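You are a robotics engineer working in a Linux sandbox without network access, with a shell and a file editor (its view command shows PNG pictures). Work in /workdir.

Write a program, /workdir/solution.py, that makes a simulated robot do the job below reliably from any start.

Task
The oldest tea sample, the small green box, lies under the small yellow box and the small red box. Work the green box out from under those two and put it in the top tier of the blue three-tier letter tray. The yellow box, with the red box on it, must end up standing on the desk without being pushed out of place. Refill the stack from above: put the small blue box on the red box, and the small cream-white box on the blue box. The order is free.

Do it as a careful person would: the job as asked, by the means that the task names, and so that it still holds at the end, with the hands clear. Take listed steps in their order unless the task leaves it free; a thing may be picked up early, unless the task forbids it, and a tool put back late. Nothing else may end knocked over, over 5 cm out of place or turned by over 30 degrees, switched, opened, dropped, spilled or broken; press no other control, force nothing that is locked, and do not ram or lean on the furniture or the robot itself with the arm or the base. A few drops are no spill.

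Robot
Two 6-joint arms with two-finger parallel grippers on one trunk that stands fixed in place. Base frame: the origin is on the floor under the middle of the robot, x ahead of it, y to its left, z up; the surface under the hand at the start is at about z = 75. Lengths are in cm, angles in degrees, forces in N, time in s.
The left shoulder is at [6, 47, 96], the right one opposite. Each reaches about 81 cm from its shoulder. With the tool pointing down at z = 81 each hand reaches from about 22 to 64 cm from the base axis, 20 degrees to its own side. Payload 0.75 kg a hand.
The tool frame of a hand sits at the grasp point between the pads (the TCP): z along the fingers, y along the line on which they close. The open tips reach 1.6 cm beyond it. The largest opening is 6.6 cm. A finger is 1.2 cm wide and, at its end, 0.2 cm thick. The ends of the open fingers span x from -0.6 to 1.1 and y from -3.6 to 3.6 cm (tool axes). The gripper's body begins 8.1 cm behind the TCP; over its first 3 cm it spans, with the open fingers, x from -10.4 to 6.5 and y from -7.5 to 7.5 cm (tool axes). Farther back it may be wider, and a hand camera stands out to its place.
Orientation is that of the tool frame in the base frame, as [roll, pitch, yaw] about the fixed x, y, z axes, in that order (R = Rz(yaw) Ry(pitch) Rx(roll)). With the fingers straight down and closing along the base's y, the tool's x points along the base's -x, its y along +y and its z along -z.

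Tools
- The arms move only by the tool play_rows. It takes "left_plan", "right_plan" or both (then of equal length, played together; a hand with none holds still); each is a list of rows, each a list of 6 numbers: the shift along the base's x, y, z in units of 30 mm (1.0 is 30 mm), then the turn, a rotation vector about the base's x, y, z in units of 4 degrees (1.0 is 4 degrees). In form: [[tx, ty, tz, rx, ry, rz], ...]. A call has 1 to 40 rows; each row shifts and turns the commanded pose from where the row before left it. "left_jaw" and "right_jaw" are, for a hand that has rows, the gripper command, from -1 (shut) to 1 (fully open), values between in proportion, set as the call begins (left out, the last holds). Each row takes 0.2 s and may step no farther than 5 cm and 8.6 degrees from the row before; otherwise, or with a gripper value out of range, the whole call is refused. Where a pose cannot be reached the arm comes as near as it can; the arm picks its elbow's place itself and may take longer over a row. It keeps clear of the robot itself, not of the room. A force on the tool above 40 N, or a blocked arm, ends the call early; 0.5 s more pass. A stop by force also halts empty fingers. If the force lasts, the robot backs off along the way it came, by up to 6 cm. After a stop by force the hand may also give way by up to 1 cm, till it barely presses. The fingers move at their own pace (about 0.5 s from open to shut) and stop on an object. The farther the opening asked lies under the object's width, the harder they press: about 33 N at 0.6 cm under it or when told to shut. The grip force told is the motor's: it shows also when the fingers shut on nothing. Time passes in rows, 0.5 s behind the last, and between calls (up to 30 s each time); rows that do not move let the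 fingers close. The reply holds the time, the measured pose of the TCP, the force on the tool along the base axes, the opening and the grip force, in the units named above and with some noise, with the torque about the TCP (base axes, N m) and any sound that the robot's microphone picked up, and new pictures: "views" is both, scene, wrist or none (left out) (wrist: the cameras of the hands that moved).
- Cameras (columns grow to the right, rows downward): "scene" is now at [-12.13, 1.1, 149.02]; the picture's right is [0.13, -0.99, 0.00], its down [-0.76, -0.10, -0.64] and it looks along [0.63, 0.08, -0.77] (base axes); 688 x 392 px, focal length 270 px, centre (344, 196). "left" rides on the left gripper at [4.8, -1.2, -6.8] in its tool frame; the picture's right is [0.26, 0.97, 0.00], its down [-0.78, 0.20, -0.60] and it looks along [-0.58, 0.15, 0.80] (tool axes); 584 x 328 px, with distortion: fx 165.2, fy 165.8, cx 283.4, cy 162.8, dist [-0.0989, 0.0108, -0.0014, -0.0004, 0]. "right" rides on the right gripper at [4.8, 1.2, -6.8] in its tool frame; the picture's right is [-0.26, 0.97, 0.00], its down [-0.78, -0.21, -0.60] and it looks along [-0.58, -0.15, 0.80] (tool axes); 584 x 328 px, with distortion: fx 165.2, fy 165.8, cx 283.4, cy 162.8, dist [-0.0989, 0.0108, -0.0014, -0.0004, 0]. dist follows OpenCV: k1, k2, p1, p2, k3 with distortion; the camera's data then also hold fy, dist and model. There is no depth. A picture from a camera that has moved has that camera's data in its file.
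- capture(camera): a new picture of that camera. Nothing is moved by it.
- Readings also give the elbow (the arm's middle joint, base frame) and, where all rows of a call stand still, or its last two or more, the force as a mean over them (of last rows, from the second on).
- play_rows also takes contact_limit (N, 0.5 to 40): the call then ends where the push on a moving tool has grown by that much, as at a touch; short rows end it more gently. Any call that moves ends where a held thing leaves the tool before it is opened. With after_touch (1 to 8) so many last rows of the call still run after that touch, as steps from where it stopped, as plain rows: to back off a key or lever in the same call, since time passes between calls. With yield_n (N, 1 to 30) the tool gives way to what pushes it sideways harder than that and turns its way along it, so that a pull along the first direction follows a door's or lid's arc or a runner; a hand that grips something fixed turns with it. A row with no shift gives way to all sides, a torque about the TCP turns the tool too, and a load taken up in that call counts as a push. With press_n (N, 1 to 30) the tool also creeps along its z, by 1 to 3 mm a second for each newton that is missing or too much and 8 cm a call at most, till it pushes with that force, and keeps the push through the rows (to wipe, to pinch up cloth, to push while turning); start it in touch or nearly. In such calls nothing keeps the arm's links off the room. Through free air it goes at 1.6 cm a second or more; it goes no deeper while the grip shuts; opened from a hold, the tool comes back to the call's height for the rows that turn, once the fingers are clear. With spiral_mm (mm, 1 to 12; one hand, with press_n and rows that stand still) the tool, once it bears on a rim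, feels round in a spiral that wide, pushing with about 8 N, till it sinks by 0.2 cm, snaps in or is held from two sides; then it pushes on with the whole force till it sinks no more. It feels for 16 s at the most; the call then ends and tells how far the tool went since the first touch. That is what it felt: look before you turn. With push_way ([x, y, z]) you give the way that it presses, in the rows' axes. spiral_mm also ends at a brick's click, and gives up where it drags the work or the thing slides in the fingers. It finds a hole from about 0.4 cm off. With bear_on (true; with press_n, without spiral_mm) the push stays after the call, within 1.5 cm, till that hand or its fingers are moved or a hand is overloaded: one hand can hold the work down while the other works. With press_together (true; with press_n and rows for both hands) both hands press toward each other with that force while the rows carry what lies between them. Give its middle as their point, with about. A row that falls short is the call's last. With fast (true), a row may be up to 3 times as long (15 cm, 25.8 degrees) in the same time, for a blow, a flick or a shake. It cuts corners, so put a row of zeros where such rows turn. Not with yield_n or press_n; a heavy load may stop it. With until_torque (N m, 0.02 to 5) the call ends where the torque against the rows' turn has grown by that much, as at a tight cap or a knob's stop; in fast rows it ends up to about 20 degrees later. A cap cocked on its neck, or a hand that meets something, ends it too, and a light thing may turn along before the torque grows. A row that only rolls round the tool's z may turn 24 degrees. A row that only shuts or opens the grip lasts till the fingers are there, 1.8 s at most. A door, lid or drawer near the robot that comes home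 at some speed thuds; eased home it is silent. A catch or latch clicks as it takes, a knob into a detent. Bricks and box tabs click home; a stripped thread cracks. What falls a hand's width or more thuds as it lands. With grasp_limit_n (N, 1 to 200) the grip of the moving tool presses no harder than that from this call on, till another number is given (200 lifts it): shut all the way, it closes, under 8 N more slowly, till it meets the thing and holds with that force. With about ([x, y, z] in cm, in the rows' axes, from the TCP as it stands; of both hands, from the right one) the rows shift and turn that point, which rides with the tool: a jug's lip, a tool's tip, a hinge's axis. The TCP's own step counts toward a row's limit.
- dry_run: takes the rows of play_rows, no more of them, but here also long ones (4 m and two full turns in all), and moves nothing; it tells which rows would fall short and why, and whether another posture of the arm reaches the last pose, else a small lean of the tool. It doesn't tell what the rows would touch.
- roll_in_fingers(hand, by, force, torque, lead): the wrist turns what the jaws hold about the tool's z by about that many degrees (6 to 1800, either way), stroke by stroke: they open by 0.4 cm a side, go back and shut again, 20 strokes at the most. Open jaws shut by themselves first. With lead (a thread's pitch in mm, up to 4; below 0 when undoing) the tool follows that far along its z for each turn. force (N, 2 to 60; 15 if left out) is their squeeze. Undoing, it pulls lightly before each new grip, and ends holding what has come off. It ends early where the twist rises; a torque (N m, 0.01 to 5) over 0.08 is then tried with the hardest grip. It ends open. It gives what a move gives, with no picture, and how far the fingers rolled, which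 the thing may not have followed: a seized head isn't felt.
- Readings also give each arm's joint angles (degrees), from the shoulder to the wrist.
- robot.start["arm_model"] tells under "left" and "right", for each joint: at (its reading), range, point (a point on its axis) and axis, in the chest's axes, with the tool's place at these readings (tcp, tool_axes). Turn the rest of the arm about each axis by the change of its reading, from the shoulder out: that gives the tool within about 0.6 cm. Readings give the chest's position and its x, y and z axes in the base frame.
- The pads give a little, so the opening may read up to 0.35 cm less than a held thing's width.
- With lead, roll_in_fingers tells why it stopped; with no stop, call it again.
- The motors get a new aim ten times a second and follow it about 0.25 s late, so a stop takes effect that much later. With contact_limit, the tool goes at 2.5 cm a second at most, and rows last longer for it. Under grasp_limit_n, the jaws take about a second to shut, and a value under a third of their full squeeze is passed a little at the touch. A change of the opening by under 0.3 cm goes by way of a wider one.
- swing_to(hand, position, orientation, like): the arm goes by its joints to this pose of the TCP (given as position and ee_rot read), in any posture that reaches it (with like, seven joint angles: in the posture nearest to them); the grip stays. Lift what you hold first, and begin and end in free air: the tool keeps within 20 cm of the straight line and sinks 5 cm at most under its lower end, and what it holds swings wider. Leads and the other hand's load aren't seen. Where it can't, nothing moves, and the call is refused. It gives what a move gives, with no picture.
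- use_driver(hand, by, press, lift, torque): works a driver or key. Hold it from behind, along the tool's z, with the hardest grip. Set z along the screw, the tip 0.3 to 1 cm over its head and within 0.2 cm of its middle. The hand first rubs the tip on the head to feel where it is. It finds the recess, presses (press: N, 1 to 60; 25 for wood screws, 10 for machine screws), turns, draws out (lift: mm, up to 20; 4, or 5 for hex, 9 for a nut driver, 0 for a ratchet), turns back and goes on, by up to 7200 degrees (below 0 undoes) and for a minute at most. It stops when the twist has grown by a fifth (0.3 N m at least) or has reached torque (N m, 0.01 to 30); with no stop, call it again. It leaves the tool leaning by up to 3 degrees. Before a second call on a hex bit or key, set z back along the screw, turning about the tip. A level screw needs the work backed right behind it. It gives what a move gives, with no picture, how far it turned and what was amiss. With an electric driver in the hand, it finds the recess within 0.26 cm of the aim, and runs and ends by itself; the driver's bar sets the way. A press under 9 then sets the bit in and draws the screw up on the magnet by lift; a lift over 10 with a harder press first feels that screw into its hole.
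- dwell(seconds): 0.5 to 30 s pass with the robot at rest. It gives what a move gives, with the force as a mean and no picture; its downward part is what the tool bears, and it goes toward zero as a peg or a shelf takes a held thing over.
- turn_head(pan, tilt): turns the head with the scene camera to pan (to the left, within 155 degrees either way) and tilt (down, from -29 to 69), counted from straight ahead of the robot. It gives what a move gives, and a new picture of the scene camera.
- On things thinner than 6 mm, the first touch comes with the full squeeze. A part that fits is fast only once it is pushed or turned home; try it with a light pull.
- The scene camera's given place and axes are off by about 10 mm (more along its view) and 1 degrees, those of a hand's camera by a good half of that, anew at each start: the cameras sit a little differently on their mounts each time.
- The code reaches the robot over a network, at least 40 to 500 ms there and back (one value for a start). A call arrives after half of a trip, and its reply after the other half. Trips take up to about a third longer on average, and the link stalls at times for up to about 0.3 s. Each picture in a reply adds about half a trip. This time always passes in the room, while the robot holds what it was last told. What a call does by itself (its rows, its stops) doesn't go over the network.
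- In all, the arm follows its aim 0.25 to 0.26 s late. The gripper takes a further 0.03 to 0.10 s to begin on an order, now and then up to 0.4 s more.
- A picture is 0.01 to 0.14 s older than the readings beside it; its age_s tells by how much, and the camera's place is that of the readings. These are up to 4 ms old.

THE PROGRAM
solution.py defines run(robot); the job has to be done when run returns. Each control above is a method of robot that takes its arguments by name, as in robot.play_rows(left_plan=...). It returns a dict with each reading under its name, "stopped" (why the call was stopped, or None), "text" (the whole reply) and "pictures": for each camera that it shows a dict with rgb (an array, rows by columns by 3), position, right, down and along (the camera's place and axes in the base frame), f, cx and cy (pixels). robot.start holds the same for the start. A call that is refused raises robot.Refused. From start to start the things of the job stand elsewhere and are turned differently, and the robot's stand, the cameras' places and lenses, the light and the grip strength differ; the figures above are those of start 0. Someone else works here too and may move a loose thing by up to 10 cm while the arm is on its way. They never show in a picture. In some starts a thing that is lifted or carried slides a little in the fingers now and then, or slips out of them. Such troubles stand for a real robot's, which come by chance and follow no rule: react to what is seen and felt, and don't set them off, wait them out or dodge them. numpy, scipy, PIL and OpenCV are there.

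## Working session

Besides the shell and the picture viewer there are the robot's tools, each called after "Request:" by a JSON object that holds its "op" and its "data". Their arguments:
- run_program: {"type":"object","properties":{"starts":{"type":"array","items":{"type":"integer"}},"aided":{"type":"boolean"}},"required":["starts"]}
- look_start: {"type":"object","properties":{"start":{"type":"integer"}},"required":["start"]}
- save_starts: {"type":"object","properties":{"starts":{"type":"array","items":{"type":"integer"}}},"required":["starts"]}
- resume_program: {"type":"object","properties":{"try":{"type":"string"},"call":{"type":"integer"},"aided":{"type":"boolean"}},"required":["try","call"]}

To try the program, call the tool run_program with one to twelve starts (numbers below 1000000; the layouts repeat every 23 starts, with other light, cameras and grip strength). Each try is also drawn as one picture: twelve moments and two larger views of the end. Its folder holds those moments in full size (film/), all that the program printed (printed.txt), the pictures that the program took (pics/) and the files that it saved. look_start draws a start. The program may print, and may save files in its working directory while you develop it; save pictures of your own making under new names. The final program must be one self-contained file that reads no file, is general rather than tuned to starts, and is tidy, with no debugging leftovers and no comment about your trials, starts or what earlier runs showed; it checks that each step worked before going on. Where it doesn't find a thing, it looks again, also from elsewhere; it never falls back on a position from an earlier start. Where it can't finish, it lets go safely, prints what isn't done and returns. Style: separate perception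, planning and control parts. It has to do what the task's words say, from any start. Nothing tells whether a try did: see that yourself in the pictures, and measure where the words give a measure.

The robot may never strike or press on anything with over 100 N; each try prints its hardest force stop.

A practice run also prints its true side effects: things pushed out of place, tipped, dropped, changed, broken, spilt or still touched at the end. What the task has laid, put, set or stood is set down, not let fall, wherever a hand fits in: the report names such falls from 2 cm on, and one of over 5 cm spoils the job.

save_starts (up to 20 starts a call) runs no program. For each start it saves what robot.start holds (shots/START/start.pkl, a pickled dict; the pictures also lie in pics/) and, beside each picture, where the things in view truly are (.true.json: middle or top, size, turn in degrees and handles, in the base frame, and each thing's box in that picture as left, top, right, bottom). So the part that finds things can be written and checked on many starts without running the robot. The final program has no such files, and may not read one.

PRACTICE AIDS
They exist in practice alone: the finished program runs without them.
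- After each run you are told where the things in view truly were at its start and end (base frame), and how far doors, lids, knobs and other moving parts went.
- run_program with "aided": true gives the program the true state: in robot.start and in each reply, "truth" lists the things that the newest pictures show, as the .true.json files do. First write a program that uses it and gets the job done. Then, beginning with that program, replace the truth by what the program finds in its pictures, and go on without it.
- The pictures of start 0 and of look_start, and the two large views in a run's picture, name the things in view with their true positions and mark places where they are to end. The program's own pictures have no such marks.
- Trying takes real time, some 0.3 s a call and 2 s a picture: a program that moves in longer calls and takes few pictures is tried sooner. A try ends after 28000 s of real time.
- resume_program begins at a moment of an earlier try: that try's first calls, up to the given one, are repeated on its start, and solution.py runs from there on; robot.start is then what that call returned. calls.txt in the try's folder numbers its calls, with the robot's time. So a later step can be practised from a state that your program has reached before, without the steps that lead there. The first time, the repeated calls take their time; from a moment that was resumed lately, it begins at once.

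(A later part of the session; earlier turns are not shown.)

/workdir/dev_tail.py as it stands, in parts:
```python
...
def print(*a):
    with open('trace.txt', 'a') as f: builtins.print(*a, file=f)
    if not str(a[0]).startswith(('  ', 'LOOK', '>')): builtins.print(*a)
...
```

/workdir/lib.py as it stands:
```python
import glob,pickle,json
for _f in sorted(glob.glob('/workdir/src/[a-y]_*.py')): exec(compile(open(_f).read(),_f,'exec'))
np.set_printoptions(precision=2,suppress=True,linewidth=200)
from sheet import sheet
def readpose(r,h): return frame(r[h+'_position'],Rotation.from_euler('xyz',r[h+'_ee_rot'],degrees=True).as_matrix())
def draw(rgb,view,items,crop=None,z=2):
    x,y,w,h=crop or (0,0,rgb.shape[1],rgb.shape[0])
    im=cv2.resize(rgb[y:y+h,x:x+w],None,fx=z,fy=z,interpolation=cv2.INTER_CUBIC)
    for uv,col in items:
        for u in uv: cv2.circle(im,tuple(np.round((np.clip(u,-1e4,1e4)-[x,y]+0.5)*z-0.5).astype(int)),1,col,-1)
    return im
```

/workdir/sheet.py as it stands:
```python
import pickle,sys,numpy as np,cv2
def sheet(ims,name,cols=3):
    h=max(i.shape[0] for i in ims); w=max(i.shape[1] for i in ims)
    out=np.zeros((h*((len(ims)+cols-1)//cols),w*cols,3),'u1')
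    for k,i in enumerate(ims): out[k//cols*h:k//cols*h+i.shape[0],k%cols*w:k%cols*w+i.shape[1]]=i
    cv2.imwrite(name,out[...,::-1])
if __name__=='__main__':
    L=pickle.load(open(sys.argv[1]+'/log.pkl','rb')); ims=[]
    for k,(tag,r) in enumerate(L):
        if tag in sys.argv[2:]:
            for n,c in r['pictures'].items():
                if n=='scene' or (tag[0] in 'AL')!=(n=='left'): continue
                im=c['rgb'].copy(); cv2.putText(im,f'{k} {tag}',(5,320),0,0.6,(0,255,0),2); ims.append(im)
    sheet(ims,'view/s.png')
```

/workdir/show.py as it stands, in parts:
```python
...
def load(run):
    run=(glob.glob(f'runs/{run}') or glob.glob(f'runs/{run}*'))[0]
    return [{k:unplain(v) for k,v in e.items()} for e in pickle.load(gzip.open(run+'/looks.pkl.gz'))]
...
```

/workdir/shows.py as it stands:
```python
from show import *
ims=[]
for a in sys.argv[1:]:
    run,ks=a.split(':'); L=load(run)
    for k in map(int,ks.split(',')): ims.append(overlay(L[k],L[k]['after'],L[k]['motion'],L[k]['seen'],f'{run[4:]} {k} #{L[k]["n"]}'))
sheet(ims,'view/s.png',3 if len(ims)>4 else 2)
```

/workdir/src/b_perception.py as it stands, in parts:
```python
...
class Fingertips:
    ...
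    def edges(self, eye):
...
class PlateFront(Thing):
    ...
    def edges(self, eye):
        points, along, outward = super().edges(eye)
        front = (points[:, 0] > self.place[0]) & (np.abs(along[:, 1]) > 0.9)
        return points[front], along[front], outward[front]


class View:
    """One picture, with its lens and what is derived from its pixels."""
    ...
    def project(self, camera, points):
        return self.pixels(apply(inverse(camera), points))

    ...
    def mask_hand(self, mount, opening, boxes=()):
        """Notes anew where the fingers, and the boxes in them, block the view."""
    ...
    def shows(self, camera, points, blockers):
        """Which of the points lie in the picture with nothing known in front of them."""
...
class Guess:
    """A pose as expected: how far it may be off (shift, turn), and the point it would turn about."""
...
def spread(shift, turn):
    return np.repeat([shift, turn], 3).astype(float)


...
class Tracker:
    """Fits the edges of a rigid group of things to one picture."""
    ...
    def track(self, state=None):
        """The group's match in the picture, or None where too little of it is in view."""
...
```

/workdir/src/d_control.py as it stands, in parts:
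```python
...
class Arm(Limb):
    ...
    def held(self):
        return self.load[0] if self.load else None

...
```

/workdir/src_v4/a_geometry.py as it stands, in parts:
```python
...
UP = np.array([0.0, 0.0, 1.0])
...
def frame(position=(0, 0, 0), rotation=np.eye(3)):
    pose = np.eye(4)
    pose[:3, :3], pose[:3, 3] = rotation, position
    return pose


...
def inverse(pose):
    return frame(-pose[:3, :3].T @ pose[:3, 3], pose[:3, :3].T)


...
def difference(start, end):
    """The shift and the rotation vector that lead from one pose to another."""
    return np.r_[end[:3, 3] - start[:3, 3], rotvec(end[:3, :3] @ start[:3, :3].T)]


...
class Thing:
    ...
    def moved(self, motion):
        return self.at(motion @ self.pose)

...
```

```bash
cd /workdir && cat show.py t_all.py && ls runs | tail -12 && head -40 runs/016_start40/trace.txt | cut -c1-200
```

```text
from lib import *
import gzip,sys
def unplain(x):
    if isinstance(x,list): return [unplain(v) for v in x]
    if isinstance(x,tuple) and x and isinstance(x[0],str):
        if x[0]=='World':
            W=World(); W.things={k:unplain(v) for k,v in x[1].items()}; W.groups=x[2]; W.lost=x[3]; return W
        if x[0]=='Thing': return globals()[x[1]](*x[2:])
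        if x[0]=='Guess': return Guess(*x[1:])
    return x
def load(run):
    run=(glob.glob(f'runs/{run}') or glob.glob(f'runs/{run}*'))[0]
    return [{k:unplain(v) for k,v in e.items()} for e in pickle.load(gzip.open(run+'/looks.pkl.gz'))]
def viewof(e):
    v=View(e['picture']); v.free_depth=e['depth'].astype('f4'); return v
def overlay(e,W,motion,seen,label='',z=1):
    v=viewof(e); C=motion@e['camera'].pose; items=[]
    for th in W.placed():
        p=th.edges(C[:3,3])[0]; p=p[v.shows(C,p,[PLATE]+W.placed())]
        if len(p): items.append((v.project(C,p),(0,255,0) if th.colour in seen else (255,0,255)))
    for th in e['held']: items.append((v.project(C,th.edges(C[:3,3])[0]),(0,255,255)))
    im=draw(e['picture']['rgb'],v,items,None,z)[:328*z,:584*z].copy(); cv2.putText(im,label,(5,320*z),0,0.6,(0,255,0),2); return im
if __name__=='__main__':
    L=load(sys.argv[1]); ks=[int(a) for a in sys.argv[2:]] or range(len(L))
    sheet([overlay(L[k],L[k]['after'],L[k]['motion'],L[k]['seen'],f'{k} #{L[k]["n"]}') for k in ks],'view/s.png',3 if len(ks)>4 else 2)
# replay all looks of runs singly; compare with what was seen then
from show import *
import copy,time
from multiprocessing import Pool
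def one(run):
    out=[]
    for k,e in enumerate(load(run)):
        v=viewof(e); W=copy.deepcopy(e['before']); W.fixed=[PLATE]; t=time.process_time()
        seen,mo,d=W.observe(v,e['camera'],e['blockers'],e['sought']); notes=[]
        for g in W.groups:
            c=g[0]; was=c in e['seen']; now=[x for x in g if x in seen]
            m=seen[now[0]] if now else None
            if m and m.missing: notes.append(f'MISSING {m.missing}')
            if was and not m: notes.append('-'+c)
            elif m and not was: notes.append('+%s %.2f/%d d%.1f'%(c,m.support,m.seen,np.linalg.norm(W[c].place-e['before'][c].place)))
            elif m:
                dd=difference(e['after'][c].pose,W[c].pose)
                if np.linalg.norm(dd[:3])>0.4 or abs(wrap(dd[5],W[c].period))>3: notes.append('~%s %.2f/%d d%.1f %.0f'%(c,m.support,m.seen,np.linalg.norm(dd[:3]),dd[5]))
                elif m.support<0.7: notes.append('weak %s %.2f/%d'%(c,m.support,m.seen))
        if notes: out.append(f'{k}: '+', '.join(notes)+' (%.1fs)'%(time.process_time()-t))
    return run+'  '+' | '.join(out)
if __name__=='__main__':
    runs=[os.path.basename(r) for a in sys.argv[1:] for r in sorted(glob.glob('runs/'+a))] if (os:=__import__('os')) else 0
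    with Pool(2) as p:
        for r in p.imap(one,runs): print(r)
014_start35
014_start36
015_start24
015_start29
015_start37
015_start38
016_start39
016_start40
016_start41
016_start42
016_start43
016_start44
> work
> calibrate left
> calibrate right
> search 
  #1 t4 l n10 to (32.00 31.00 107.00 az-0.0 t0.0) miss [-0.26 -0.04  0.39] [-0.3  0.4  0. ] F[12. -8.  7.] w6.60  
  #2 t7 r n7 to (30.00 -33.00 107.00 az-0.0 t0.0) miss [-0.2   0.11  0.4 ] [ 0.2  0.  -0. ] F[11.  7.  6.] w6.60  
LOOK 0 #3 [ 0.54 -0.36 -0.48  0.14 -0.12 -0.27] green[s0.74 n74 31.9 4.8 0] blue[s1.00 n41 46.8 -15.4 133] white[s0.97 n43 29.6 -5.9 -41] tray[s0.99 n178 65.2 1.5 0] cpu 6.8
  #4 t18 r n11 to (34.00 -9.00 101.00 az-0.0 t-5.0) miss [ 0.16 -0.2  -0.79] [-0.3 -0.3 -0.1] F[-11. -15.  -6.] w6.60  
LOOK 1 #5 [ 0.15 -0.53  0.   -0.82 -3.01  1.09] green[s0.96 n87 32.1 5.2 0] blue[s0.98 n46 46.7 -14.9 134] white[s1.00 n36 29.8 -5.5 -41] tray[s1.00 n75 65.2 1.7 0] cpu 0.8
> ease
> stand_by
  #6 t24 r n11 to (24.41 5.20 90.79 az0.0 t50.0) miss [ 0.06 -0.34 -0.2 ] [-0.9 -0.   0.7] F[-0.  2.  5.] w6.60  
LOOK 2 #7 [-0.68  0.84  0.66  1.22  0.16  2.42] tray[s0.99 n115 65.2 1.6 0] green[s0.94 n78 32.2 5.1 0] blue[s1.00 n42 46.9 -15.2 134] white[s1.00 n50 29.9 -5.6 -41] cpu 0.6
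  #8 t30 l n12 to (32.56 5.20 96.45 az0.0 t-10.0) miss [ 0.28  0.24 -0.77] [ 0.5 -0.5  0.2] F[-13.  18.  -5.] w6.60  
> take left yellow Grasp(flip=0, tilt=-10, back=-0.5, up=1.7, lean=0)
  #9 t31 l n1 to (32.65 5.08 96.45 az0.1 t-10.0) miss [-0.03 -0.01 -0.14] [ 0.1  0.5 -0.1] F[-14.  19.  -6.] w6.60  
LOOK 3 #10 [-0.23 -0.95  0.38 -2.64  2.41  0.45] tray[s0.99 n67 65.3 1.8 -0] green[s0.67 n35 32.1 5.2 0] white[s1.00 n45 29.8 -5.4 -42] cpu 0.8
  #11 t34 l n2 to (32.62 5.21 93.25 az0.0 t-10.0) miss [-0.13  0.13 -0.05] [ 0.4  0.4 -0.1] F[ 15. -20.   1.] w6.60  
LOOK 4 #12 [ 0.08  0.08 -0.06 -0.37  0.9   0.19] tray[s1.00 n58 64.9 1.5 -0] white[s0.82 n36 29.7 -5.4 -42] cpu 0.8
> TROUBLE take the yellow box is not seen where it was
the yellow box is not seen where it was
> search 
  #13 t40 l n12 to (32.00 31.00 107.00 az-0.0 t0.0) miss [ 0.05 -0.37  0.58] [-1.  -0.5 -0.3] F[11. -8.  4.] w6.60  
  #14 t45 r n17 to (30.00 -33.00 107.00 az-0.0 t0.0) miss [0.05 0.62 0.98] [ 0.6 -0.2 -1.3] F[ 2.  2. -7.] w6.60  
LOOK 5 #15 [ 0.55 -0.2  -0.52  0.25 -0.14 -0.26] tray[s1.00 n180 65.2 1.8 0] green[s0.74 n74 31.9 5.1 0] blue[s1.00 n41 46.7 -15.1 134] white[s0.97 n43 29.6 -5.6 -41] cpu 1.5
  #16 t51 r n11 to (34.00 -9.00 101.00 az-0.0 t-5.0) miss [ 0.04 -0.23 -0.67] [-0.8  0.4 -0. ] F[-12. -15.  -6.] w6.60  
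LOOK 6 #17 [ 0.54 -0.49 -0.66 -2.68 -0.38 -0.51] tray[s0.98 n58 65.3 2.0 -0] green[s0.96 n84 32.0 5.6 0] blue[s0.98 n46 46.7 -14.5 134] white[s1.00 n36 29.7 -5.1 -41] cpu 0.7
> ease
> stand_by
  #18 t57 r n12 to (24.30 5.61 90.79 az0.1 t50.0) miss [ 0.01 -0.34 -0.52] [-1.1 -0.1  0.7] F[-0.  3.  5.] w6.60  
LOOK 7 #19 [-0.59  0.86  0.63  1.13  0.46  2.44] tray[s0.95 n101 65.2 2.0 -0] green[s0.98 n83 32.1 5.4 -0] blue[s1.00 n42 46.8 -14.8 134] white[s1.00 n50 29.8 -5.2 -41] cpu 0.6
  #20 t62 l n12 to (32.46 5.62 96.45 az0.1 t-10.0) miss [ 0.27  0.35 -0.73] [0.5 0.2 0.2] F[-12.  18.  -5.] w6.60  
> take left yellow Grasp(flip=0, tilt=-10, back=-0.5, up=1.7, lean=0)
  #21 t64 l n1 to (32.59 5.44 96.45 az-0.1 t-10.0) miss [-0.11 -0.06 -0.25] [ 0.2  0.  -0.2] F[-13.  19.  -5.] w6.60  
LOOK 8 #22 [-0.03  0.13 -0.07  0.32 -0.25  0.02] tray[s1.00 n68 65.1 1.9 0] green[s0.69 n36 32.2 5.4 0] white[s1.00 n47 29.8 -5.2 -41] cpu 0.7
  #23 t67 l n2 to (32.67 5.40 93.25 az0.2 t-10.0) miss [-0.36  0.03 -0.08] [0.4 0.4 0. ] F[ 2. -3.  6.] w6.60  
LOOK 9 #24 [ 0.07  0.04  0.09 -0.05  0.71  0.27] tray[s1.00 n58 64.8 1.8 -0] white[s0.80 n37 29.7 -5.2 -41] cpu 0.8
> TROUBLE take the yellow box is not seen where it was
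the yellow box is not seen where it was
> search 
```

```bash
cd /workdir && sed -n 1,75p runs/016_start44/trace.txt | cut -c1-190
```

```text
> work
> calibrate left
> calibrate right
> search 
  #1 t4 l n10 to (32.00 31.00 107.00 az-0.0 t0.0) miss [-0.18  0.02  0.36] [-0.3  0.3  0.2] F[12. -8.  7.] w6.60  
  #2 t7 r n6 to (30.00 -33.00 107.00 az-0.0 t0.0) miss [-0.14  0.    0.15] [0.1 0.  0.1] F[9. 6. 6.] w6.60  
LOOK 0 #3 [ 0.18  0.18  0.19 -0.07  0.98  0.33] green[s0.87 n66 31.8 0.8 -0] blue[s1.00 n37 38.5 -18.7 119] white[s0.96 n37 28.3 -10.6 4] tray[s1.00 n165 65.0 -2.5 -0] cpu 7.1
  #4 t18 r n11 to (34.00 -9.00 101.00 az-0.0 t-5.0) miss [ 0.   -0.17 -0.65] [-0.2 -0.4 -0.3] F[-11. -14.  -6.] w6.60  
LOOK 1 #5 [-3.02 -0.15  0.32 -0.57 -4.35 -0.86] green[s0.94 n79 30.4 1.2 2] blue[s1.00 n37 38.2 -18.4 118] white[s1.00 n36 28.0 -10.1 5] tray[s0.74 n87 67.1 -3.5 -0] cpu 2.2
> ease
> stand_by
  #6 t26 r n11 to (22.74 0.95 90.79 az1.8 t50.0) miss [-0.06 -0.28 -0.17] [-1.3 -0.1  0.3] F[1. 3. 5.] w6.60  
LOOK 2 #7 [ 2.77 -0.58 -0.41 -1.5   5.45 -2.58] tray[s0.97 n95 64.3 -2.2 -0] green[s0.98 n70 31.1 1.1 0] blue[s1.00 n40 37.7 -18.4 119] white[s1.00 n39 27.6 -10.3 5] cpu 0.7
  #8 t32 l n14 to (30.89 1.21 96.45 az1.8 t-10.0) miss [ 0.19  0.08 -0.49] [ 0.6 -0.1  0.5] F[ 17. -25.   6.] w6.60  
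> take left yellow Grasp(flip=0, tilt=-10, back=-0.5, up=1.7, lean=0)
  #9 t34 l n1 to (31.63 1.09 96.45 az0.1 t-10.0) miss [-0.23  0.09  0.26] [-0.7 -0.4 -0.5] F[-15.  22.  -7.] w6.60  
LOOK 3 #10 [-1.93  0.07  0.33 -2.02 -2.7  -0.61] tray[s0.93 n74 66.1 -1.8 -1] green[s1.00 n20 30.9 1.0 -1] blue[s1.00 n28 37.9 -18.8 117] white[s0.97 n32 27.8 -10.2 4] cpu 0.9
  #11 t37 l n3 to (31.38 1.04 93.25 az-0.9 t-10.0) miss [-0.3  -0.08 -0.3 ] [ 0.3 -0.1 -0.1] F[-18.  25.  -6.] w6.60  
LOOK 4 #12 [ 0.72  0.03 -0.08 -0.23  2.57  0.4 ] tray[s0.98 n62 64.7 -2.2 0] green[s0.97 n35 31.0 1.1 -0] blue[s1.00 n27 37.7 -18.5 118] white[s1.00 n33 27.6 -10.3 5] cpu 0.9
  #13 t41 l n1 to (31.51 1.06 90.95 az-0.1 t-10.0) miss [ 0.18  0.22 -0.02] [ 0.3  0.8 -0. ] F[ 19. -28.   1.] w6.60  
  #14 t42 l n1 to (31.51 1.06 90.95 az-0.1 t-10.0) miss [0.03 0.06 0.01] [ 0.4  0.1 -0.2] F[ 17. -25.   1.] w6.60  
LOOK 5 #15 [ 0.13  0.02  0.02 -0.1   0.84  0.2 ] tray[s1.00 n50 64.3 -2.3 0] green[s0.69 n36 31.1 1.1 -0] blue[s1.00 n26 37.7 -18.5 118] white[s1.00 n35 27.6 -10.3 5] cpu 0.9
  #16 t46 l n4 to (31.63 1.14 89.10 az-0.2 t-10.6) miss [ 0.    0.01 -0.2 ] [-0.1  0.   0.3] F[ 3. -4.  6.] w6.60  
  #17 t48 l n3 to (31.61 1.12 87.22 az-0.1 t-10.4) miss [ 0.09 -0.02  0.5 ] [-0.4 -0.1  0.1] F[ 3. -4.  6.] w6.60  
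  #18 t49 l n1 to (31.61 1.12 87.22 az-0.1 t-10.4) miss [0.03 0.04 0.13] [-0.2  0.   0.1] F[ 3. -4.  6.] w6.60  
  #19 t51 l n4 to (31.59 1.11 85.33 az-0.1 t-10.2) miss [ 0.04 -0.11  0.35] [-0.3 -0.5  0. ] F[ 3. -3.  6.] w6.60  
  #20 t52 l n4 to (31.56 1.10 83.45 az-0.1 t-10.0) miss [ 0.03 -0.03  0.29] [-0.2 -0.3 -0.1] F[ 3. -3.  6.] w6.60  
  #21 t54 l n1 to (31.56 1.10 83.45 az-0.1 t-10.0) miss [ 0.03 -0.06  0.13] [-0.1 -0.3 -0.1] F[-10.  17.   2.] w6.60  
  #22 jaw l 0.0 -> w5.81 moved [ 0.01 -0.05 -0.01 -0.1  -0.    0.02] F[-11.  18.   2.] 15.7
  #23 t58 l n4 to (31.60 0.99 85.57 az-0.2 t-9.7) miss [ 0.1  -0.28 -0.14] [-0.4 -0.2 -0.1] F[  0.  -0. -10.] w5.81  
  #24 t59 l n1 to (31.60 0.99 85.57 az-0.2 t-9.7) miss [-0.16  0.06 -0.45] [ 0.4  0.4 -0.2] F[ 15. -23.  -5.] w5.81  
> pull
  #25 t62 l n6 to (35.40 0.97 85.57 az-0.2 t-9.7) miss [-0.1   0.08 -0.36] [0.5 0.3 0.3] F[-11.  15.   1.] w5.86  
  #26 t64 l n1 to (35.40 0.97 85.57 az-0.2 t-9.7) miss [-0.03  0.03 -0.1 ] [ 0.3  0.2 -0.2] F[-2.  2. -9.] w5.86  
   held yellow None
LOOK 6 #27 [ 0.05 -0.03  0.17  0.44 -0.08 -0.04] green[s1.00 n18 31.0 1.1 0] blue[s1.00 n29 37.7 -18.4 118] white[s1.00 n12 27.6 -10.3 5] cpu 0.4
> stand_by
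> take right green Grasp(flip=0, tilt=50, back=2.5, up=1.7, lean=4)
  #28 t68 r n2 to (27.93 1.07 87.50 az0.1 t50.0) miss [-0.1  -0.23 -0.12] [-0.1  0.4 -0.1] F[ -3. -14.   4.] w6.60  
LOOK 7 #29 [ 1.01  0.01  0.1   0.26 -0.28 -1.05] tray[s0.93 n25 65.0 -2.7 -1] green[s0.91 n21 29.3 1.1 -1] blue[s0.97 n37 38.2 -18.3 118] white[s0.97 n37 28.4 -10.3 4] cpu 0.5
  #30 t71 r n3 to (26.43 1.15 84.31 az-0.8 t50.0) miss [0.37 0.16 0.25] [ 0.1 -0.  -0.1] F[0. 2. 4.] w6.60  
LOOK 8 #31 [-0.6   0.03  0.03 -0.09 -0.12  0.3 ] tray[s0.71 n28 64.4 -2.4 0] green[s0.76 n37 31.4 1.1 -0] blue[s0.93 n14 37.9 -18.5 118] white[s0.94 n41 27.9 -10.3 5] cpu 0.9
  !! #32 right hand o row 3 (row 3: the arm would meet the robot's body; short by 1.2 cm and 0.0 degrees)
  #33 t75 r n2 to (28.67 1.09 82.02 az-0.4 t50.0) miss [-1.27  0.26  1.07] [ 0.2 -0.5  0.1] F[-2. -6.  4.] w6.60  
  !! #34 right hand o row 1 (row 1: the arm would meet the robot's body; short by 1.6 cm and 0.0 degrees)
  #35 t77 r n1 to (28.67 1.09 82.02 az-0.4 t50.0) miss [-1.26  0.27  1.05] [ 0.2 -0.5  0.1] F[-2. -5.  4.] w6.60  
LOOK 9 #36 [ 0.02 -0.    0.02  0.15 -0.2   0.01] tray[s0.70 n31 64.3 -2.4 1] green[s0.90 n39 31.4 1.1 -1] white[s0.93 n34 27.8 -10.3 5] cpu 0.8
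  !! #37 right hand o row 1 (row 1: the arm would meet the robot's body; short by 1.5 cm and 1.0 degrees)
  #38 t81 r n1 to (28.67 1.09 82.02 az-0.6 t50.0) miss [-1.22  0.29  1.03] [ 0.4 -0.6  0.3] F[-1. -4.  4.] w6.60  
  !! #39 right hand o row 1 (row 1: the arm would meet the robot's body; short by 1.6 cm and 1.0 degrees)
  #40 t83 r n1 to (28.67 1.09 82.02 az-0.6 t50.0) miss [-1.21  0.29  1.01] [ 0.3 -0.5  0.4] F[-1. -4.  4.] w6.60  
LOOK 10 #41 [-0.   -0.01 -0.01 -0.02 -0.07  0.  ] tray[s0.65 n31 64.2 -2.3 1] green[s0.98 n41 31.4 1.1 -1] white[s0.93 n34 27.8 -10.3 5] cpu 0.7
  !! #42 right hand o row 2 (row 2: the arm would meet the robot's body; short by 1.6 cm and 1.0 degrees)
  #43 t87 r n1 to (28.67 1.09 82.02 az-0.6 t50.0) miss [-1.1   0.34  1.01] [ 0.5 -0.7  0.3] F[ -2. -14.   4.] w6.60  
  !! #44 right hand o row 1 (row 1: the arm would meet the robot's body; short by 1.3 cm and 1.0 degrees)
  #45 t89 r n1 to (28.67 1.09 82.02 az-0.6 t50.0) miss [-1.09  0.37  1.02] [ 0.5 -0.7  0.3] F[ -2. -12.   4.] w6.60  
LOOK 11 #46 [-0.01  0.01 -0.01  0.08  0.1  -0.  ] tray[s0.73 n32 64.3 -2.4 1] green[s0.90 n41 31.4 1.1 -0] white[s0.86 n34 27.8 -10.3 5] cpu 0.8
  !! #47 right hand o row 1 (row 1: the arm would meet the robot's body; short by 0.6 cm and 0.0 degrees)
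  #48 t93 r n3 to (28.04 1.33 81.67 az-0.3 t50.4) miss [-0.42  0.16  1.35] [ 0.3 -0.2  0.1] F[-2. -9.  4.] w6.60  
  !! #49 right hand o row 1 (row 1: the arm would meet the robot's body; short by 0.6 cm and 0.0 degrees)
  #50 t95 r n3 to (28.04 1.33 81.67 az-0.3 t50.4) miss [-0.41  0.17  1.34] [ 0.3 -0.2  0.1] F[-2. -7.  4.] w6.60  
  #51 jaw r 6.6 -> w6.60 moved [ 0.01  0.01 -0.01  0.    0.    0.  ] F[-1. -7.  4.] 0.1
  #52 t99 r n3 to (28.48 1.09 85.01 az-0.4 t50.0) miss [-0.07  0.22 -0.  ] [ 0.6 -0.   0.3] F[ 2. 16. -7.] w6.60  
> TROUBLE take the fingers did not get round the green box
the fingers did not get round the green box
> pull
  #53 t100 l n2 to (35.40 0.97 85.57 az-0.2 t-9.7) miss [ 0.01  0.13 -0.13] [0.2 0.  0.1] F[ 2. -2.  5.] w5.86  
   held yellow None
LOOK 12 #54 [ 0.1  -0.02  0.03  0.1  -0.16  0.12] green[s1.00 n18 31.1 1.0 -0] blue[s1.00 n29 37.8 -18.4 118] white[s0.92 n11 27.7 -10.3 5] cpu 0.3
> stand_by
  #55 t104 r n5 to (23.49 1.06 90.79 az-0.1 t50.0) miss [ 0.1   0.01 -0.  ] [-0.1  0.2 -0.3] F[ 1. -2. -8.] w6.60  
LOOK 13 #56 [-0.16 -0.02  0.03 -0.25  0.58  0.27] tray[s0.89 n56 64.3 -2.4 -0] green[s0.74 n23 31.3 1.0 0] blue[s0.98 n39 37.6 -18.3 119] white[s0.89 n41 27.8 -10.3 5] cpu 0.7
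> take right green Grasp(flip=0, tilt=50, back=2.5, up=1.7, lean=4)
  #57 t108 r n3 to (28.18 1.04 87.50 az0.1 t50.0) miss [-0.11 -0.05 -0.38] [-0.5  0.2  0. ] F[-2. -9.  4.] w6.60  
LOOK 14 #58 [ 0.01 -0.03 -0.06  0.07 -0.26  0.01] tray[s1.00 n21 64.3 -2.4 -0] green[s0.70 n16 31.2 1.1 -0] blue[s0.97 n36 37.7 -18.3 119] white[s0.95 n38 27.8 -10.3 5] cpu 0.6
```

```bash
cd /workdir && python3 shows.py 016_start44:1,2,3,6,7,8 && cat lib.py truthw.py | head -80
```

```text
import glob,pickle,json
for _f in sorted(glob.glob('/workdir/src/[a-y]_*.py')): exec(compile(open(_f).read(),_f,'exec'))
np.set_printoptions(precision=2,suppress=True,linewidth=200)
from sheet import sheet
def readpose(r,h): return frame(r[h+'_position'],Rotation.from_euler('xyz',r[h+'_ee_rot'],degrees=True).as_matrix())
def draw(rgb,view,items,crop=None,z=2):
    x,y,w,h=crop or (0,0,rgb.shape[1],rgb.shape[0])
    im=cv2.resize(rgb[y:y+h,x:x+w],None,fx=z,fy=z,interpolation=cv2.INTER_CUBIC)
    for uv,col in items:
        for u in uv: cv2.circle(im,tuple(np.round((np.clip(u,-1e4,1e4)-[x,y]+0.5)*z-0.5).astype(int)),1,col,-1)
    return im
from lib import *
def true_world(i,done=()):
    T=json.load(open(f'shots/{i}/pics/000_scene.true.json'))['things']
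    for n in('left','right'): T+=json.load(open(f'shots/{i}/pics/000_{n}.true.json'))['things']
    tb=sorted({(*t['centre'],wrap(t['yaw']+90,180)) for t in T if t['name'].startswith('tea')})
    sy=[t[1] for t in tb if t[2]>85][0]
    st=sorted([t for t in tb if t[:2]==(32,sy)],key=lambda t:t[2]); lo=sorted([t for t in tb if t[:2]!=(32,sy)],key=lambda t:-t[0])
    s=pickle.load(open(f'shots/{i}/start.pkl','rb')); v=View(s['pictures']['scene'])
    def blue(t): c=v.project(v.stated,np.array(t[:3])).astype(int); return -v.pure['blue'][c[1]-12:c[1]+12,c[0]-12:c[0]+12].sum()
    lo.sort(key=blue); W=World()
    for c,t,on in zip(('green','yellow','red','blue','white'),st+lo,(None,'green','green',None,None)): W.add(tea_box(c,level(np.array(t[:3])+(0,0,.05),t[3]),(.6,2)),on)
    W.add(letter_tray(frame(np.r_[[t['top'][:2] for t in T if 'tier' in t['name']][0],75]),(.6,2))); return W
```

View /workdir/view/s.png

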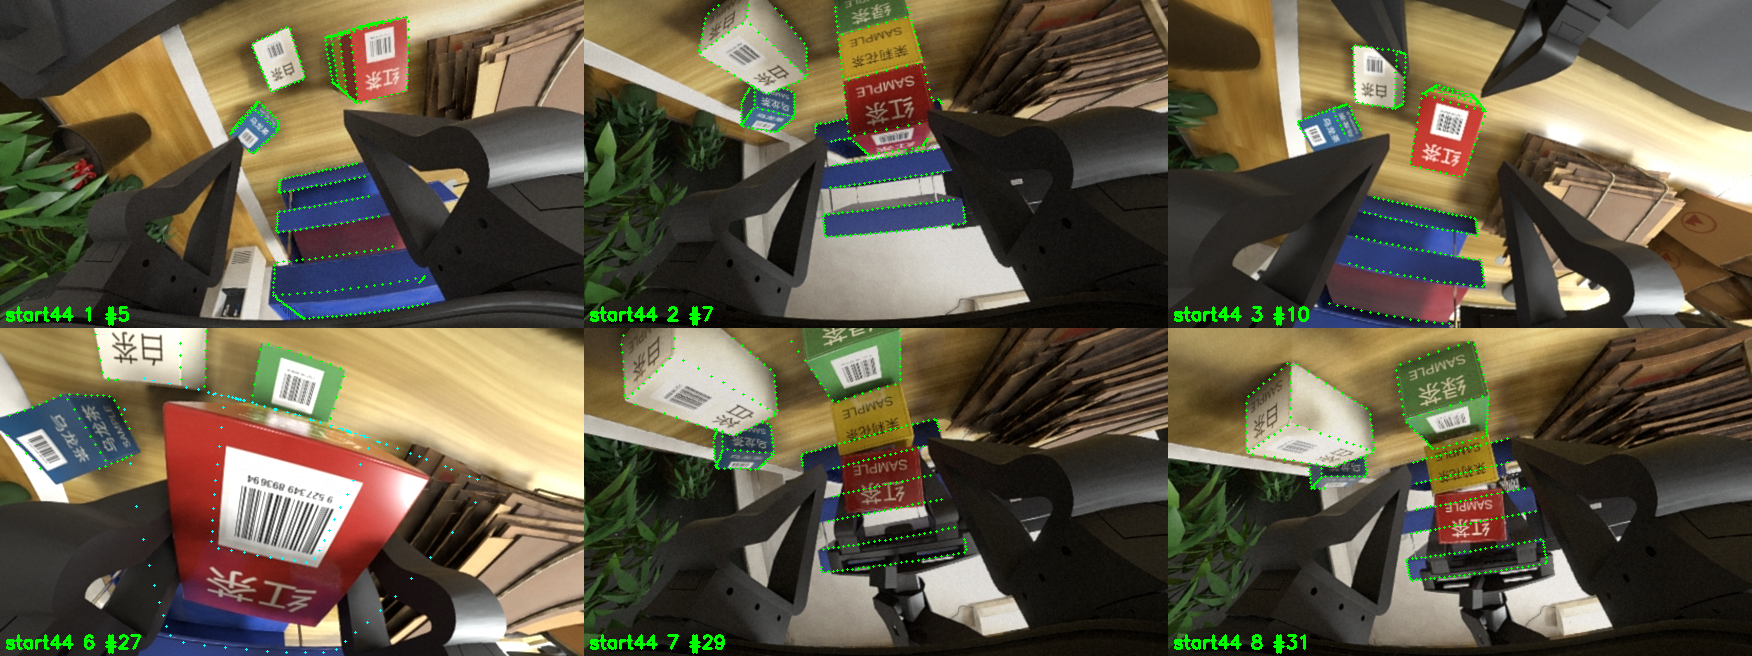

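```bash
cd /workdir && sed -n 75,135p runs/016_start44/trace.txt | cut -c1-190; grep -h "held" runs/01[456]*/trace.txt | grep -v None | awk '{gsub(/[\[\]]/," "); d=sqrt($3*$3+$5*$5); if (d>0.45 || $7>4 || $7<-4) print}' | head -40; grep -c "held.*None" runs/01[456]*/trace.txt | grep -v ":0"
```

```text
LOOK 14 #58 [ 0.01 -0.03 -0.06  0.07 -0.26  0.01] tray[s1.00 n21 64.3 -2.4 -0] green[s0.70 n16 31.2 1.1 -0] blue[s0.97 n36 37.7 -18.3 119] white[s0.95 n38 27.8 -10.3 5] cpu 0.6
  #59 t112 r n2 to (28.33 1.09 84.31 az-0.2 t50.0) miss [ 0.05 -0.09  0.02] [ 0.1 -0.3 -0.4] F[ -3. -13.   4.] w6.60  
LOOK 15 #60 [ 0.   -0.01  0.06  0.18 -0.14 -0.05] tray[s0.67 n17 64.3 -2.4 -0] green[s0.61 n25 31.2 1.1 -0] blue[s0.96 n23 37.7 -18.3 119] white[s0.86 n41 27.8 -10.3 5] cpu 0.8
  #61 t115 r n2 to (28.52 1.07 82.02 az-0.2 t50.0) miss [-0.04  0.09  0.32] [0.1 0.1 0.1] F[ -3. -14.   5.] w6.60  
  #62 t116 r n1 to (28.52 1.07 82.02 az-0.2 t50.0) miss [0.01 0.12 0.  ] [0.3 0.2 0.1] F[-1. -4.  4.] w6.60  
  #63 t117 r n1 to (28.52 1.07 82.02 az-0.2 t50.0) miss [-0.02 -0.02 -0.12] [0.1 0.  0. ] F[1. 3. 2.] w6.60  
LOOK 16 #64 [ 0.02  0.   -0.    0.19 -0.16 -0.01] tray[s0.86 n23 64.3 -2.4 1] green[s0.66 n33 31.2 1.1 -0] white[s0.84 n39 27.7 -10.3 5] cpu 0.6
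  #65 t121 r n3 to (28.62 1.04 80.41 az-0.2 t50.1) miss [-0.01 -0.19 -0.16] [-0.6 -0.2  0. ] F[ -3. -14.   6.] w6.60  
  #66 t122 r n3 to (28.71 1.06 78.95 az-0.2 t50.0) miss [0.06 0.09 0.19] [ 0.1 -0.1 -0.2] F[ -3. -14.   6.] w6.60  
  #67 jaw r 0.0 -> w5.82 moved [ 0.06  0.11 -0.01  0.57 -0.07 -0.1 ] F[-3. -1.  6.] 15.3
  #68 t126 r n1 to (28.83 1.26 79.48 az-0.6 t50.2) miss [ 0.03 -0.03 -0.23] [-0.1  0.4  0.2] F[  2.  15. -14.] w5.81  
  #69 t128 r n5 to (28.87 4.10 79.52 az3.4 t50.2) miss [ 0.4  -0.89 -0.36] [-0.2  0.  -1.9] F[ -5. -23.   9.] w5.83  
  #70 t130 r n2 to (28.87 4.10 79.52 az3.4 t50.2) miss [ 0.26 -0.11 -0.33] [-0.2  0.1 -0.2] F[ -2. -19.   7.] w5.82  
  #71 t131 r n1 to (28.87 4.10 79.52 az3.4 t50.2) miss [ 0.19 -0.09 -0.33] [-0.3  0.   0.3] F[  5.  15. -11.] w5.82  
  !! #72 right hand o row 4 (row 4: the arm would meet the robot's body; short by 0.6 cm and 1.0 degrees)
  #73 t134 r n7 to (28.97 8.49 79.56 az13.4 t50.3) miss [-0.07 -3.15 -0.35] [-0.4  0.3 -7.1] F[ -3. -21.   7.] w5.82  
  #74 t136 r n6 to (28.97 8.49 79.56 az13.4 t50.3) miss [-0.64  0.54 -0.05] [-0.2 -0.2  1.9] F[ -4. -17.   6.] w5.81  
  #75 t138 r n2 to (28.97 8.49 79.56 az13.4 t50.3) miss [-0.03  0.5   0.16] [0.4 0.1 0.9] F[ 1.  7. -8.] w5.81  
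  #76 t140 r n7 to (28.71 8.82 84.02 az16.4 t50.4) miss [ 0.03 -0.11  0.02] [ 0.1  0.1 -0.5] F[ 3. 19. -8.] w5.81  
  #77 t143 r n9 to (24.01 8.83 87.52 az16.4 t50.4) miss [ 0.14 -0.07 -0.24] [-0.2 -0.2 -0.2] F[ 2. 16. -7.] w5.81  
> restore
   held yellow None
LOOK 17 #78 [-0.02  0.02 -0.    0.04 -0.15 -0.  ] blue[s1.00 n30 37.8 -18.4 118] white[s1.00 n13 27.7 -10.3 5] cpu 0.2
  #79 t147 l n8 to (31.60 0.99 82.07 az-0.2 t-9.7) miss [ 0.06  0.17 -0.12] [0.4 0.2 0.1] F[ 17. -24.  -6.] w5.86  
> lower left  
  #80 t149 l n4 to (31.60 0.99 80.07 az-0.2 t-9.7) miss [-0.25  0.08  0.73] [-0.2 -0.2  0.2] F[-2.  5. 11.] w5.86  
  #81 t151 l n2 to (31.60 0.99 80.07 az-0.2 t-9.7) miss [ 0.15 -0.63  0.8 ] [-1.5 -0.6 -0.4] F[-13.  19.   4.] w5.86  
  #82 t153 l n2 to (31.66 1.16 81.95 az-0.1 t-9.9) miss [ 0.18 -0.48  0.18] [-0.8 -0.6 -0.4] F[ 3. -6. -9.] w5.86  
  #83 t154 l n1 to (31.66 1.16 81.95 az-0.1 t-9.9) miss [-0.07  0.15 -0.14] [0.5 0.1 0. ] F[ 12. -19.  -6.] w5.86  
> TROUBLE lower the yellow box did not touch down where it should
the yellow box did not touch down where it should
> restore
   held yellow None
LOOK 18 #84 [-0.03 -0.01  0.01  0.39  0.27  0.04] white[s1.00 n16 27.7 -10.3 5] cpu 0.3
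  #85 t157 l n1 to (31.60 0.99 82.07 az-0.2 t-9.7) miss [-0.11  0.3  -0.43] [1.1 0.7 0.3] F[ 14. -21.  -5.] w5.86  
  #86 t158 l n1 to (31.60 0.99 82.07 az-0.2 t-9.7) miss [ 0.03  0.13 -0.21] [-0.  -0.   0.4] F[ 13. -19.  -6.] w5.86  
> lower left  
  #87 t160 l n3 to (31.60 0.99 80.07 az-0.2 t-9.7) miss [0.01 0.09 0.74] [-0.3 -0.1 -0. ] F[-13.  21.   9.] w5.86  
  #88 t162 l n2 to (31.60 0.99 80.07 az-0.2 t-9.7) miss [ 0.22 -0.22  0.76] [-0.7 -0.4 -0.3] F[-12.  19.   4.] w5.86  
  #89 t163 l n2 to (31.62 1.12 81.86 az0.2 t-9.7) miss [ 0.09 -0.28  0.02] [-0.7 -0.4 -0.3] F[  8. -13.  -9.] w5.86  
> TROUBLE lower the yellow box did not touch down where it should
the yellow box did not touch down where it should
> restore
   held yellow [-0.73 -0.09  1.02 -0.34 -2.03 -0.17]
LOOK 19 #90 [ 0.06 -0.01  0.01 -0.11  0.08  0.02] blue[s1.00 n12 37.7 -18.4 118] white[s1.00 n23 27.7 -10.3 5] cpu 0.5
  #91 t167 l n3 to (31.16 1.09 83.20 az-0.3 t-11.8) miss [-0.28  0.06 -0.72] [0.5 0.3 0.4] F[ 1. -3. -9.] w5.86  
  #92 t168 l n2 to (31.16 1.09 83.20 az-0.3 t-11.8) miss [-0.18  0.01 -0.33] [ 0.5  0.2 -0.1] F[ 4. -8. -8.] w5.86  
> lower left  
  #93 t170 l n3 to (31.16 1.09 81.20 az-0.3 t-11.8) miss [ 0.    0.3  -0.16] [ 0.7  0.4 -0.1] F[ 1. -3.  5.] w5.86  
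  #94 t172 l n1 to (31.16 1.09 81.20 az-0.3 t-11.8) miss [ 0.02  0.19 -0.15] [ 0.2  0.3 -0. ] F[ 10. -15.  -7.] w5.86  
  #95 t174 l n4 to (31.16 1.09 79.80 az-0.3 t-11.8) miss [0.03 0.02 0.92] [-0.5 -0.1  0.1] F[-1.  3. 14.] w5.86  
  #97 jaw l 6.6 -> w6.60 moved [-0.02  0.02 -0.1  -0.1   0.    0.12] F[  8. -13.   1.] 0.1
> withdraw left
  #98 t179 l n4 to (30.87 1.12 84.12 az-0.1 t-11.7) miss [-0.01  0.08 -0.86] [0.8 0.3 0. ] F[ 1. -1. -9.] w6.60  
  #99 t181 l n4 to (30.56 1.20 86.76 az-0.0 t-12.0) miss [ 0.11  0.08 -0.35] [ 0.1  0.  -0. ] F[ 0.  1. -9.] w6.60  
  #100 t183 l n4 to (30.37 1.28 89.91 az-0.1 t-12.0) miss [-0.01  0.11 -0.42] [0.4 0.3 0. ] F[ 0.  0. -9.] w6.60  
> inspect left yellow
  #101 t186 l n5 to (30.36 7.39 92.49 az-0.0 t-12.3) miss [-0.62  0.04 -0.46] [ 1.5  0.8 -0.2] F[  6. -10.   4.] w6.60  
LOOK 20 #102 [ 0.25  0.06 -0.11 -0.55  0.98 -0.09] tray[s1.00 n45 64.0 -2.5 -0] blue[s0.96 n23 37.8 -18.3 119] white[s1.00 n50 27.7 -10.3 6] cpu 0.8
  #103 t190 l n5 to (36.36 11.39 92.49 az-0.0 t-12.3) miss [ 0.14 -0.11  0.13] [-0.4  0.1 -0.1] F[ 1. -2.  6.] w6.60  
LOOK 21 #104 [-0.08  0.09 -0.07 -0.38 -1.46 -0.08] tray[s1.00 n38 64.6 -2.5 -1] blue[s1.00 n47 37.8 -18.5 118] yellow[s0.92 n56 30.9 1.1 1] cpu 0.7
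   held yellow   -0.52  -0.02   0.12  -0.53 -10.85   1.11 
   held yellow  -0.12 -0.03  0.14  0.08 -6.6   0.73 
   held green   0.14 -0.03 -0.1  -0.34  4.74  0.07 
   held green   0.26  0.02  0.28 -0.27  6.44 -0.54 
   held blue  -0.12  0.04  0.06 -0.81 -4.14  0.37 
   held white    0.34  -0.04   0.08  -0.29 -12.04   0.5  
   held white   0.26 -0.03  0.55 -0.29 -0.54 -0.17 
   held green   0.28 -0.02  0.15 -0.03 12.09  0.16 
   held yellow  -0.73 -0.09  1.02 -0.34 -2.03 -0.17 
   held green   0.14  0.    0.03 -0.76  5.07 -0.15 
runs/016_start44/trace.txt:4
```

```bash
cd /workdir && cat > t_load.py <<'EOF'
# refit of held boxes in logged looks, from several initial states
from show import *
def setup(run,k):
    e=load(run)[k]; pose,mount,op=e['hand'][0]
    v=View(e['picture']); v.mask_hand(mount,op)
    boxes=[b.moved(inverse(e['motion']@pose)) for b in e['held']]
    return e,v,mount,boxes
def ov(e,v,mount,boxes,label):
    items=[]
    for b in boxes:
        p=b.edges(mount[:3,3])[0]; p=p[v.shows(mount,p,boxes)]
        if len(p): items.append((v.project(mount,p),(0,255,255)))
    im=draw(e['picture']['rgb'],v,items,None,1); cv2.putText(im,label,(5,320),0,0.6,(0,255,0),2); return im
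if __name__=='__main__':
    e,v,mount,boxes=setup(sys.argv[1],int(sys.argv[2])); ims=[]
    camera = Guess(mount, spread(0.03, 0.15), mount[:3, 3])
    for x,z in itertools.product((-1,0),(0,1,2)):
        b=[t.moved(frame((x,0,z))) for t in boxes]
        slide = Guess(frame((x,0,z)), np.array([0.5, 0.1, 0.5, 1, 5, 1]), 0.5 * UP)
        m=Tracker(v,camera,b,slide).track()
        o=[t.moved(m.motion) for t in boxes]
        print(x,z,'%.2f %d'%(m.support,m.seen),m.missing,difference(boxes[0].pose,o[0].pose))
        ims.append(ov(e,v,mount,o,'%d %d s%.2f'%(x,z,m.support)))
    sheet(ims,'view/s.png',3)
EOF
python3 t_load.py 016_start44 6
```

```text
-1 0 0.46 31 (np.str_('yellow'),) [-0.61 -0.05  1.14 -0.55  1.96 -0.67]
-1 1 0.46 31 (np.str_('yellow'),) [-0.61 -0.05  1.15 -0.5   2.03 -0.79]
-1 2 0.47 32 (np.str_('yellow'),) [-0.65 -0.06  1.14 -0.44  2.17 -0.49]
0 0 0.45 31 (np.str_('yellow'),) [-0.6  -0.06  1.14 -0.59  1.81 -0.38]
0 1 0.46 31 (np.str_('yellow'),) [-0.59 -0.05  1.15 -0.56  2.   -0.65]
0 2 0.45 31 (np.str_('yellow'),) [-0.55 -0.08  1.14 -0.4   1.36 -0.25]
```

View /workdir/view/s.png

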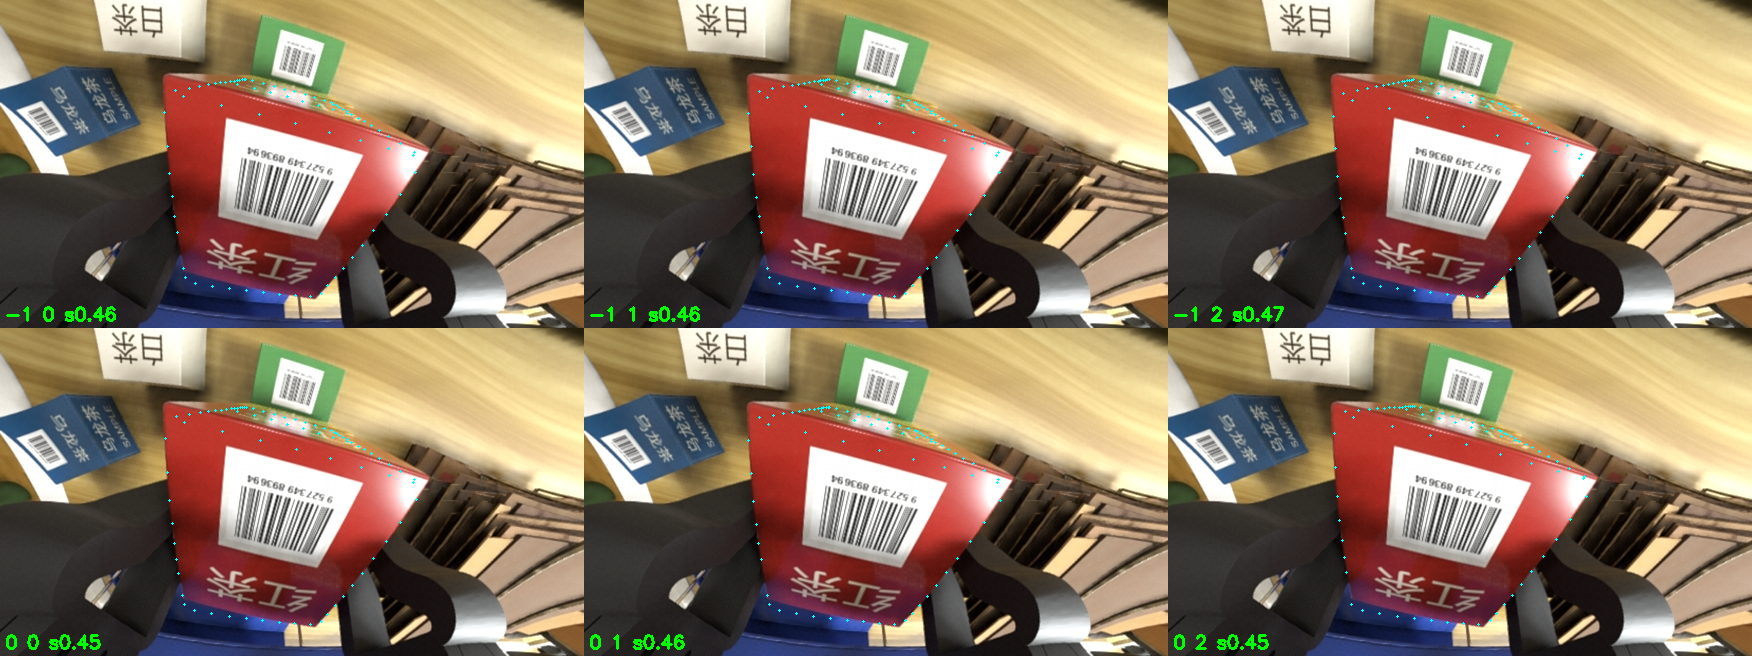

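```bash
cd /workdir && python3 shows.py 016_start40:3,4,9 016_start44:5
```

```text
(no output)
```

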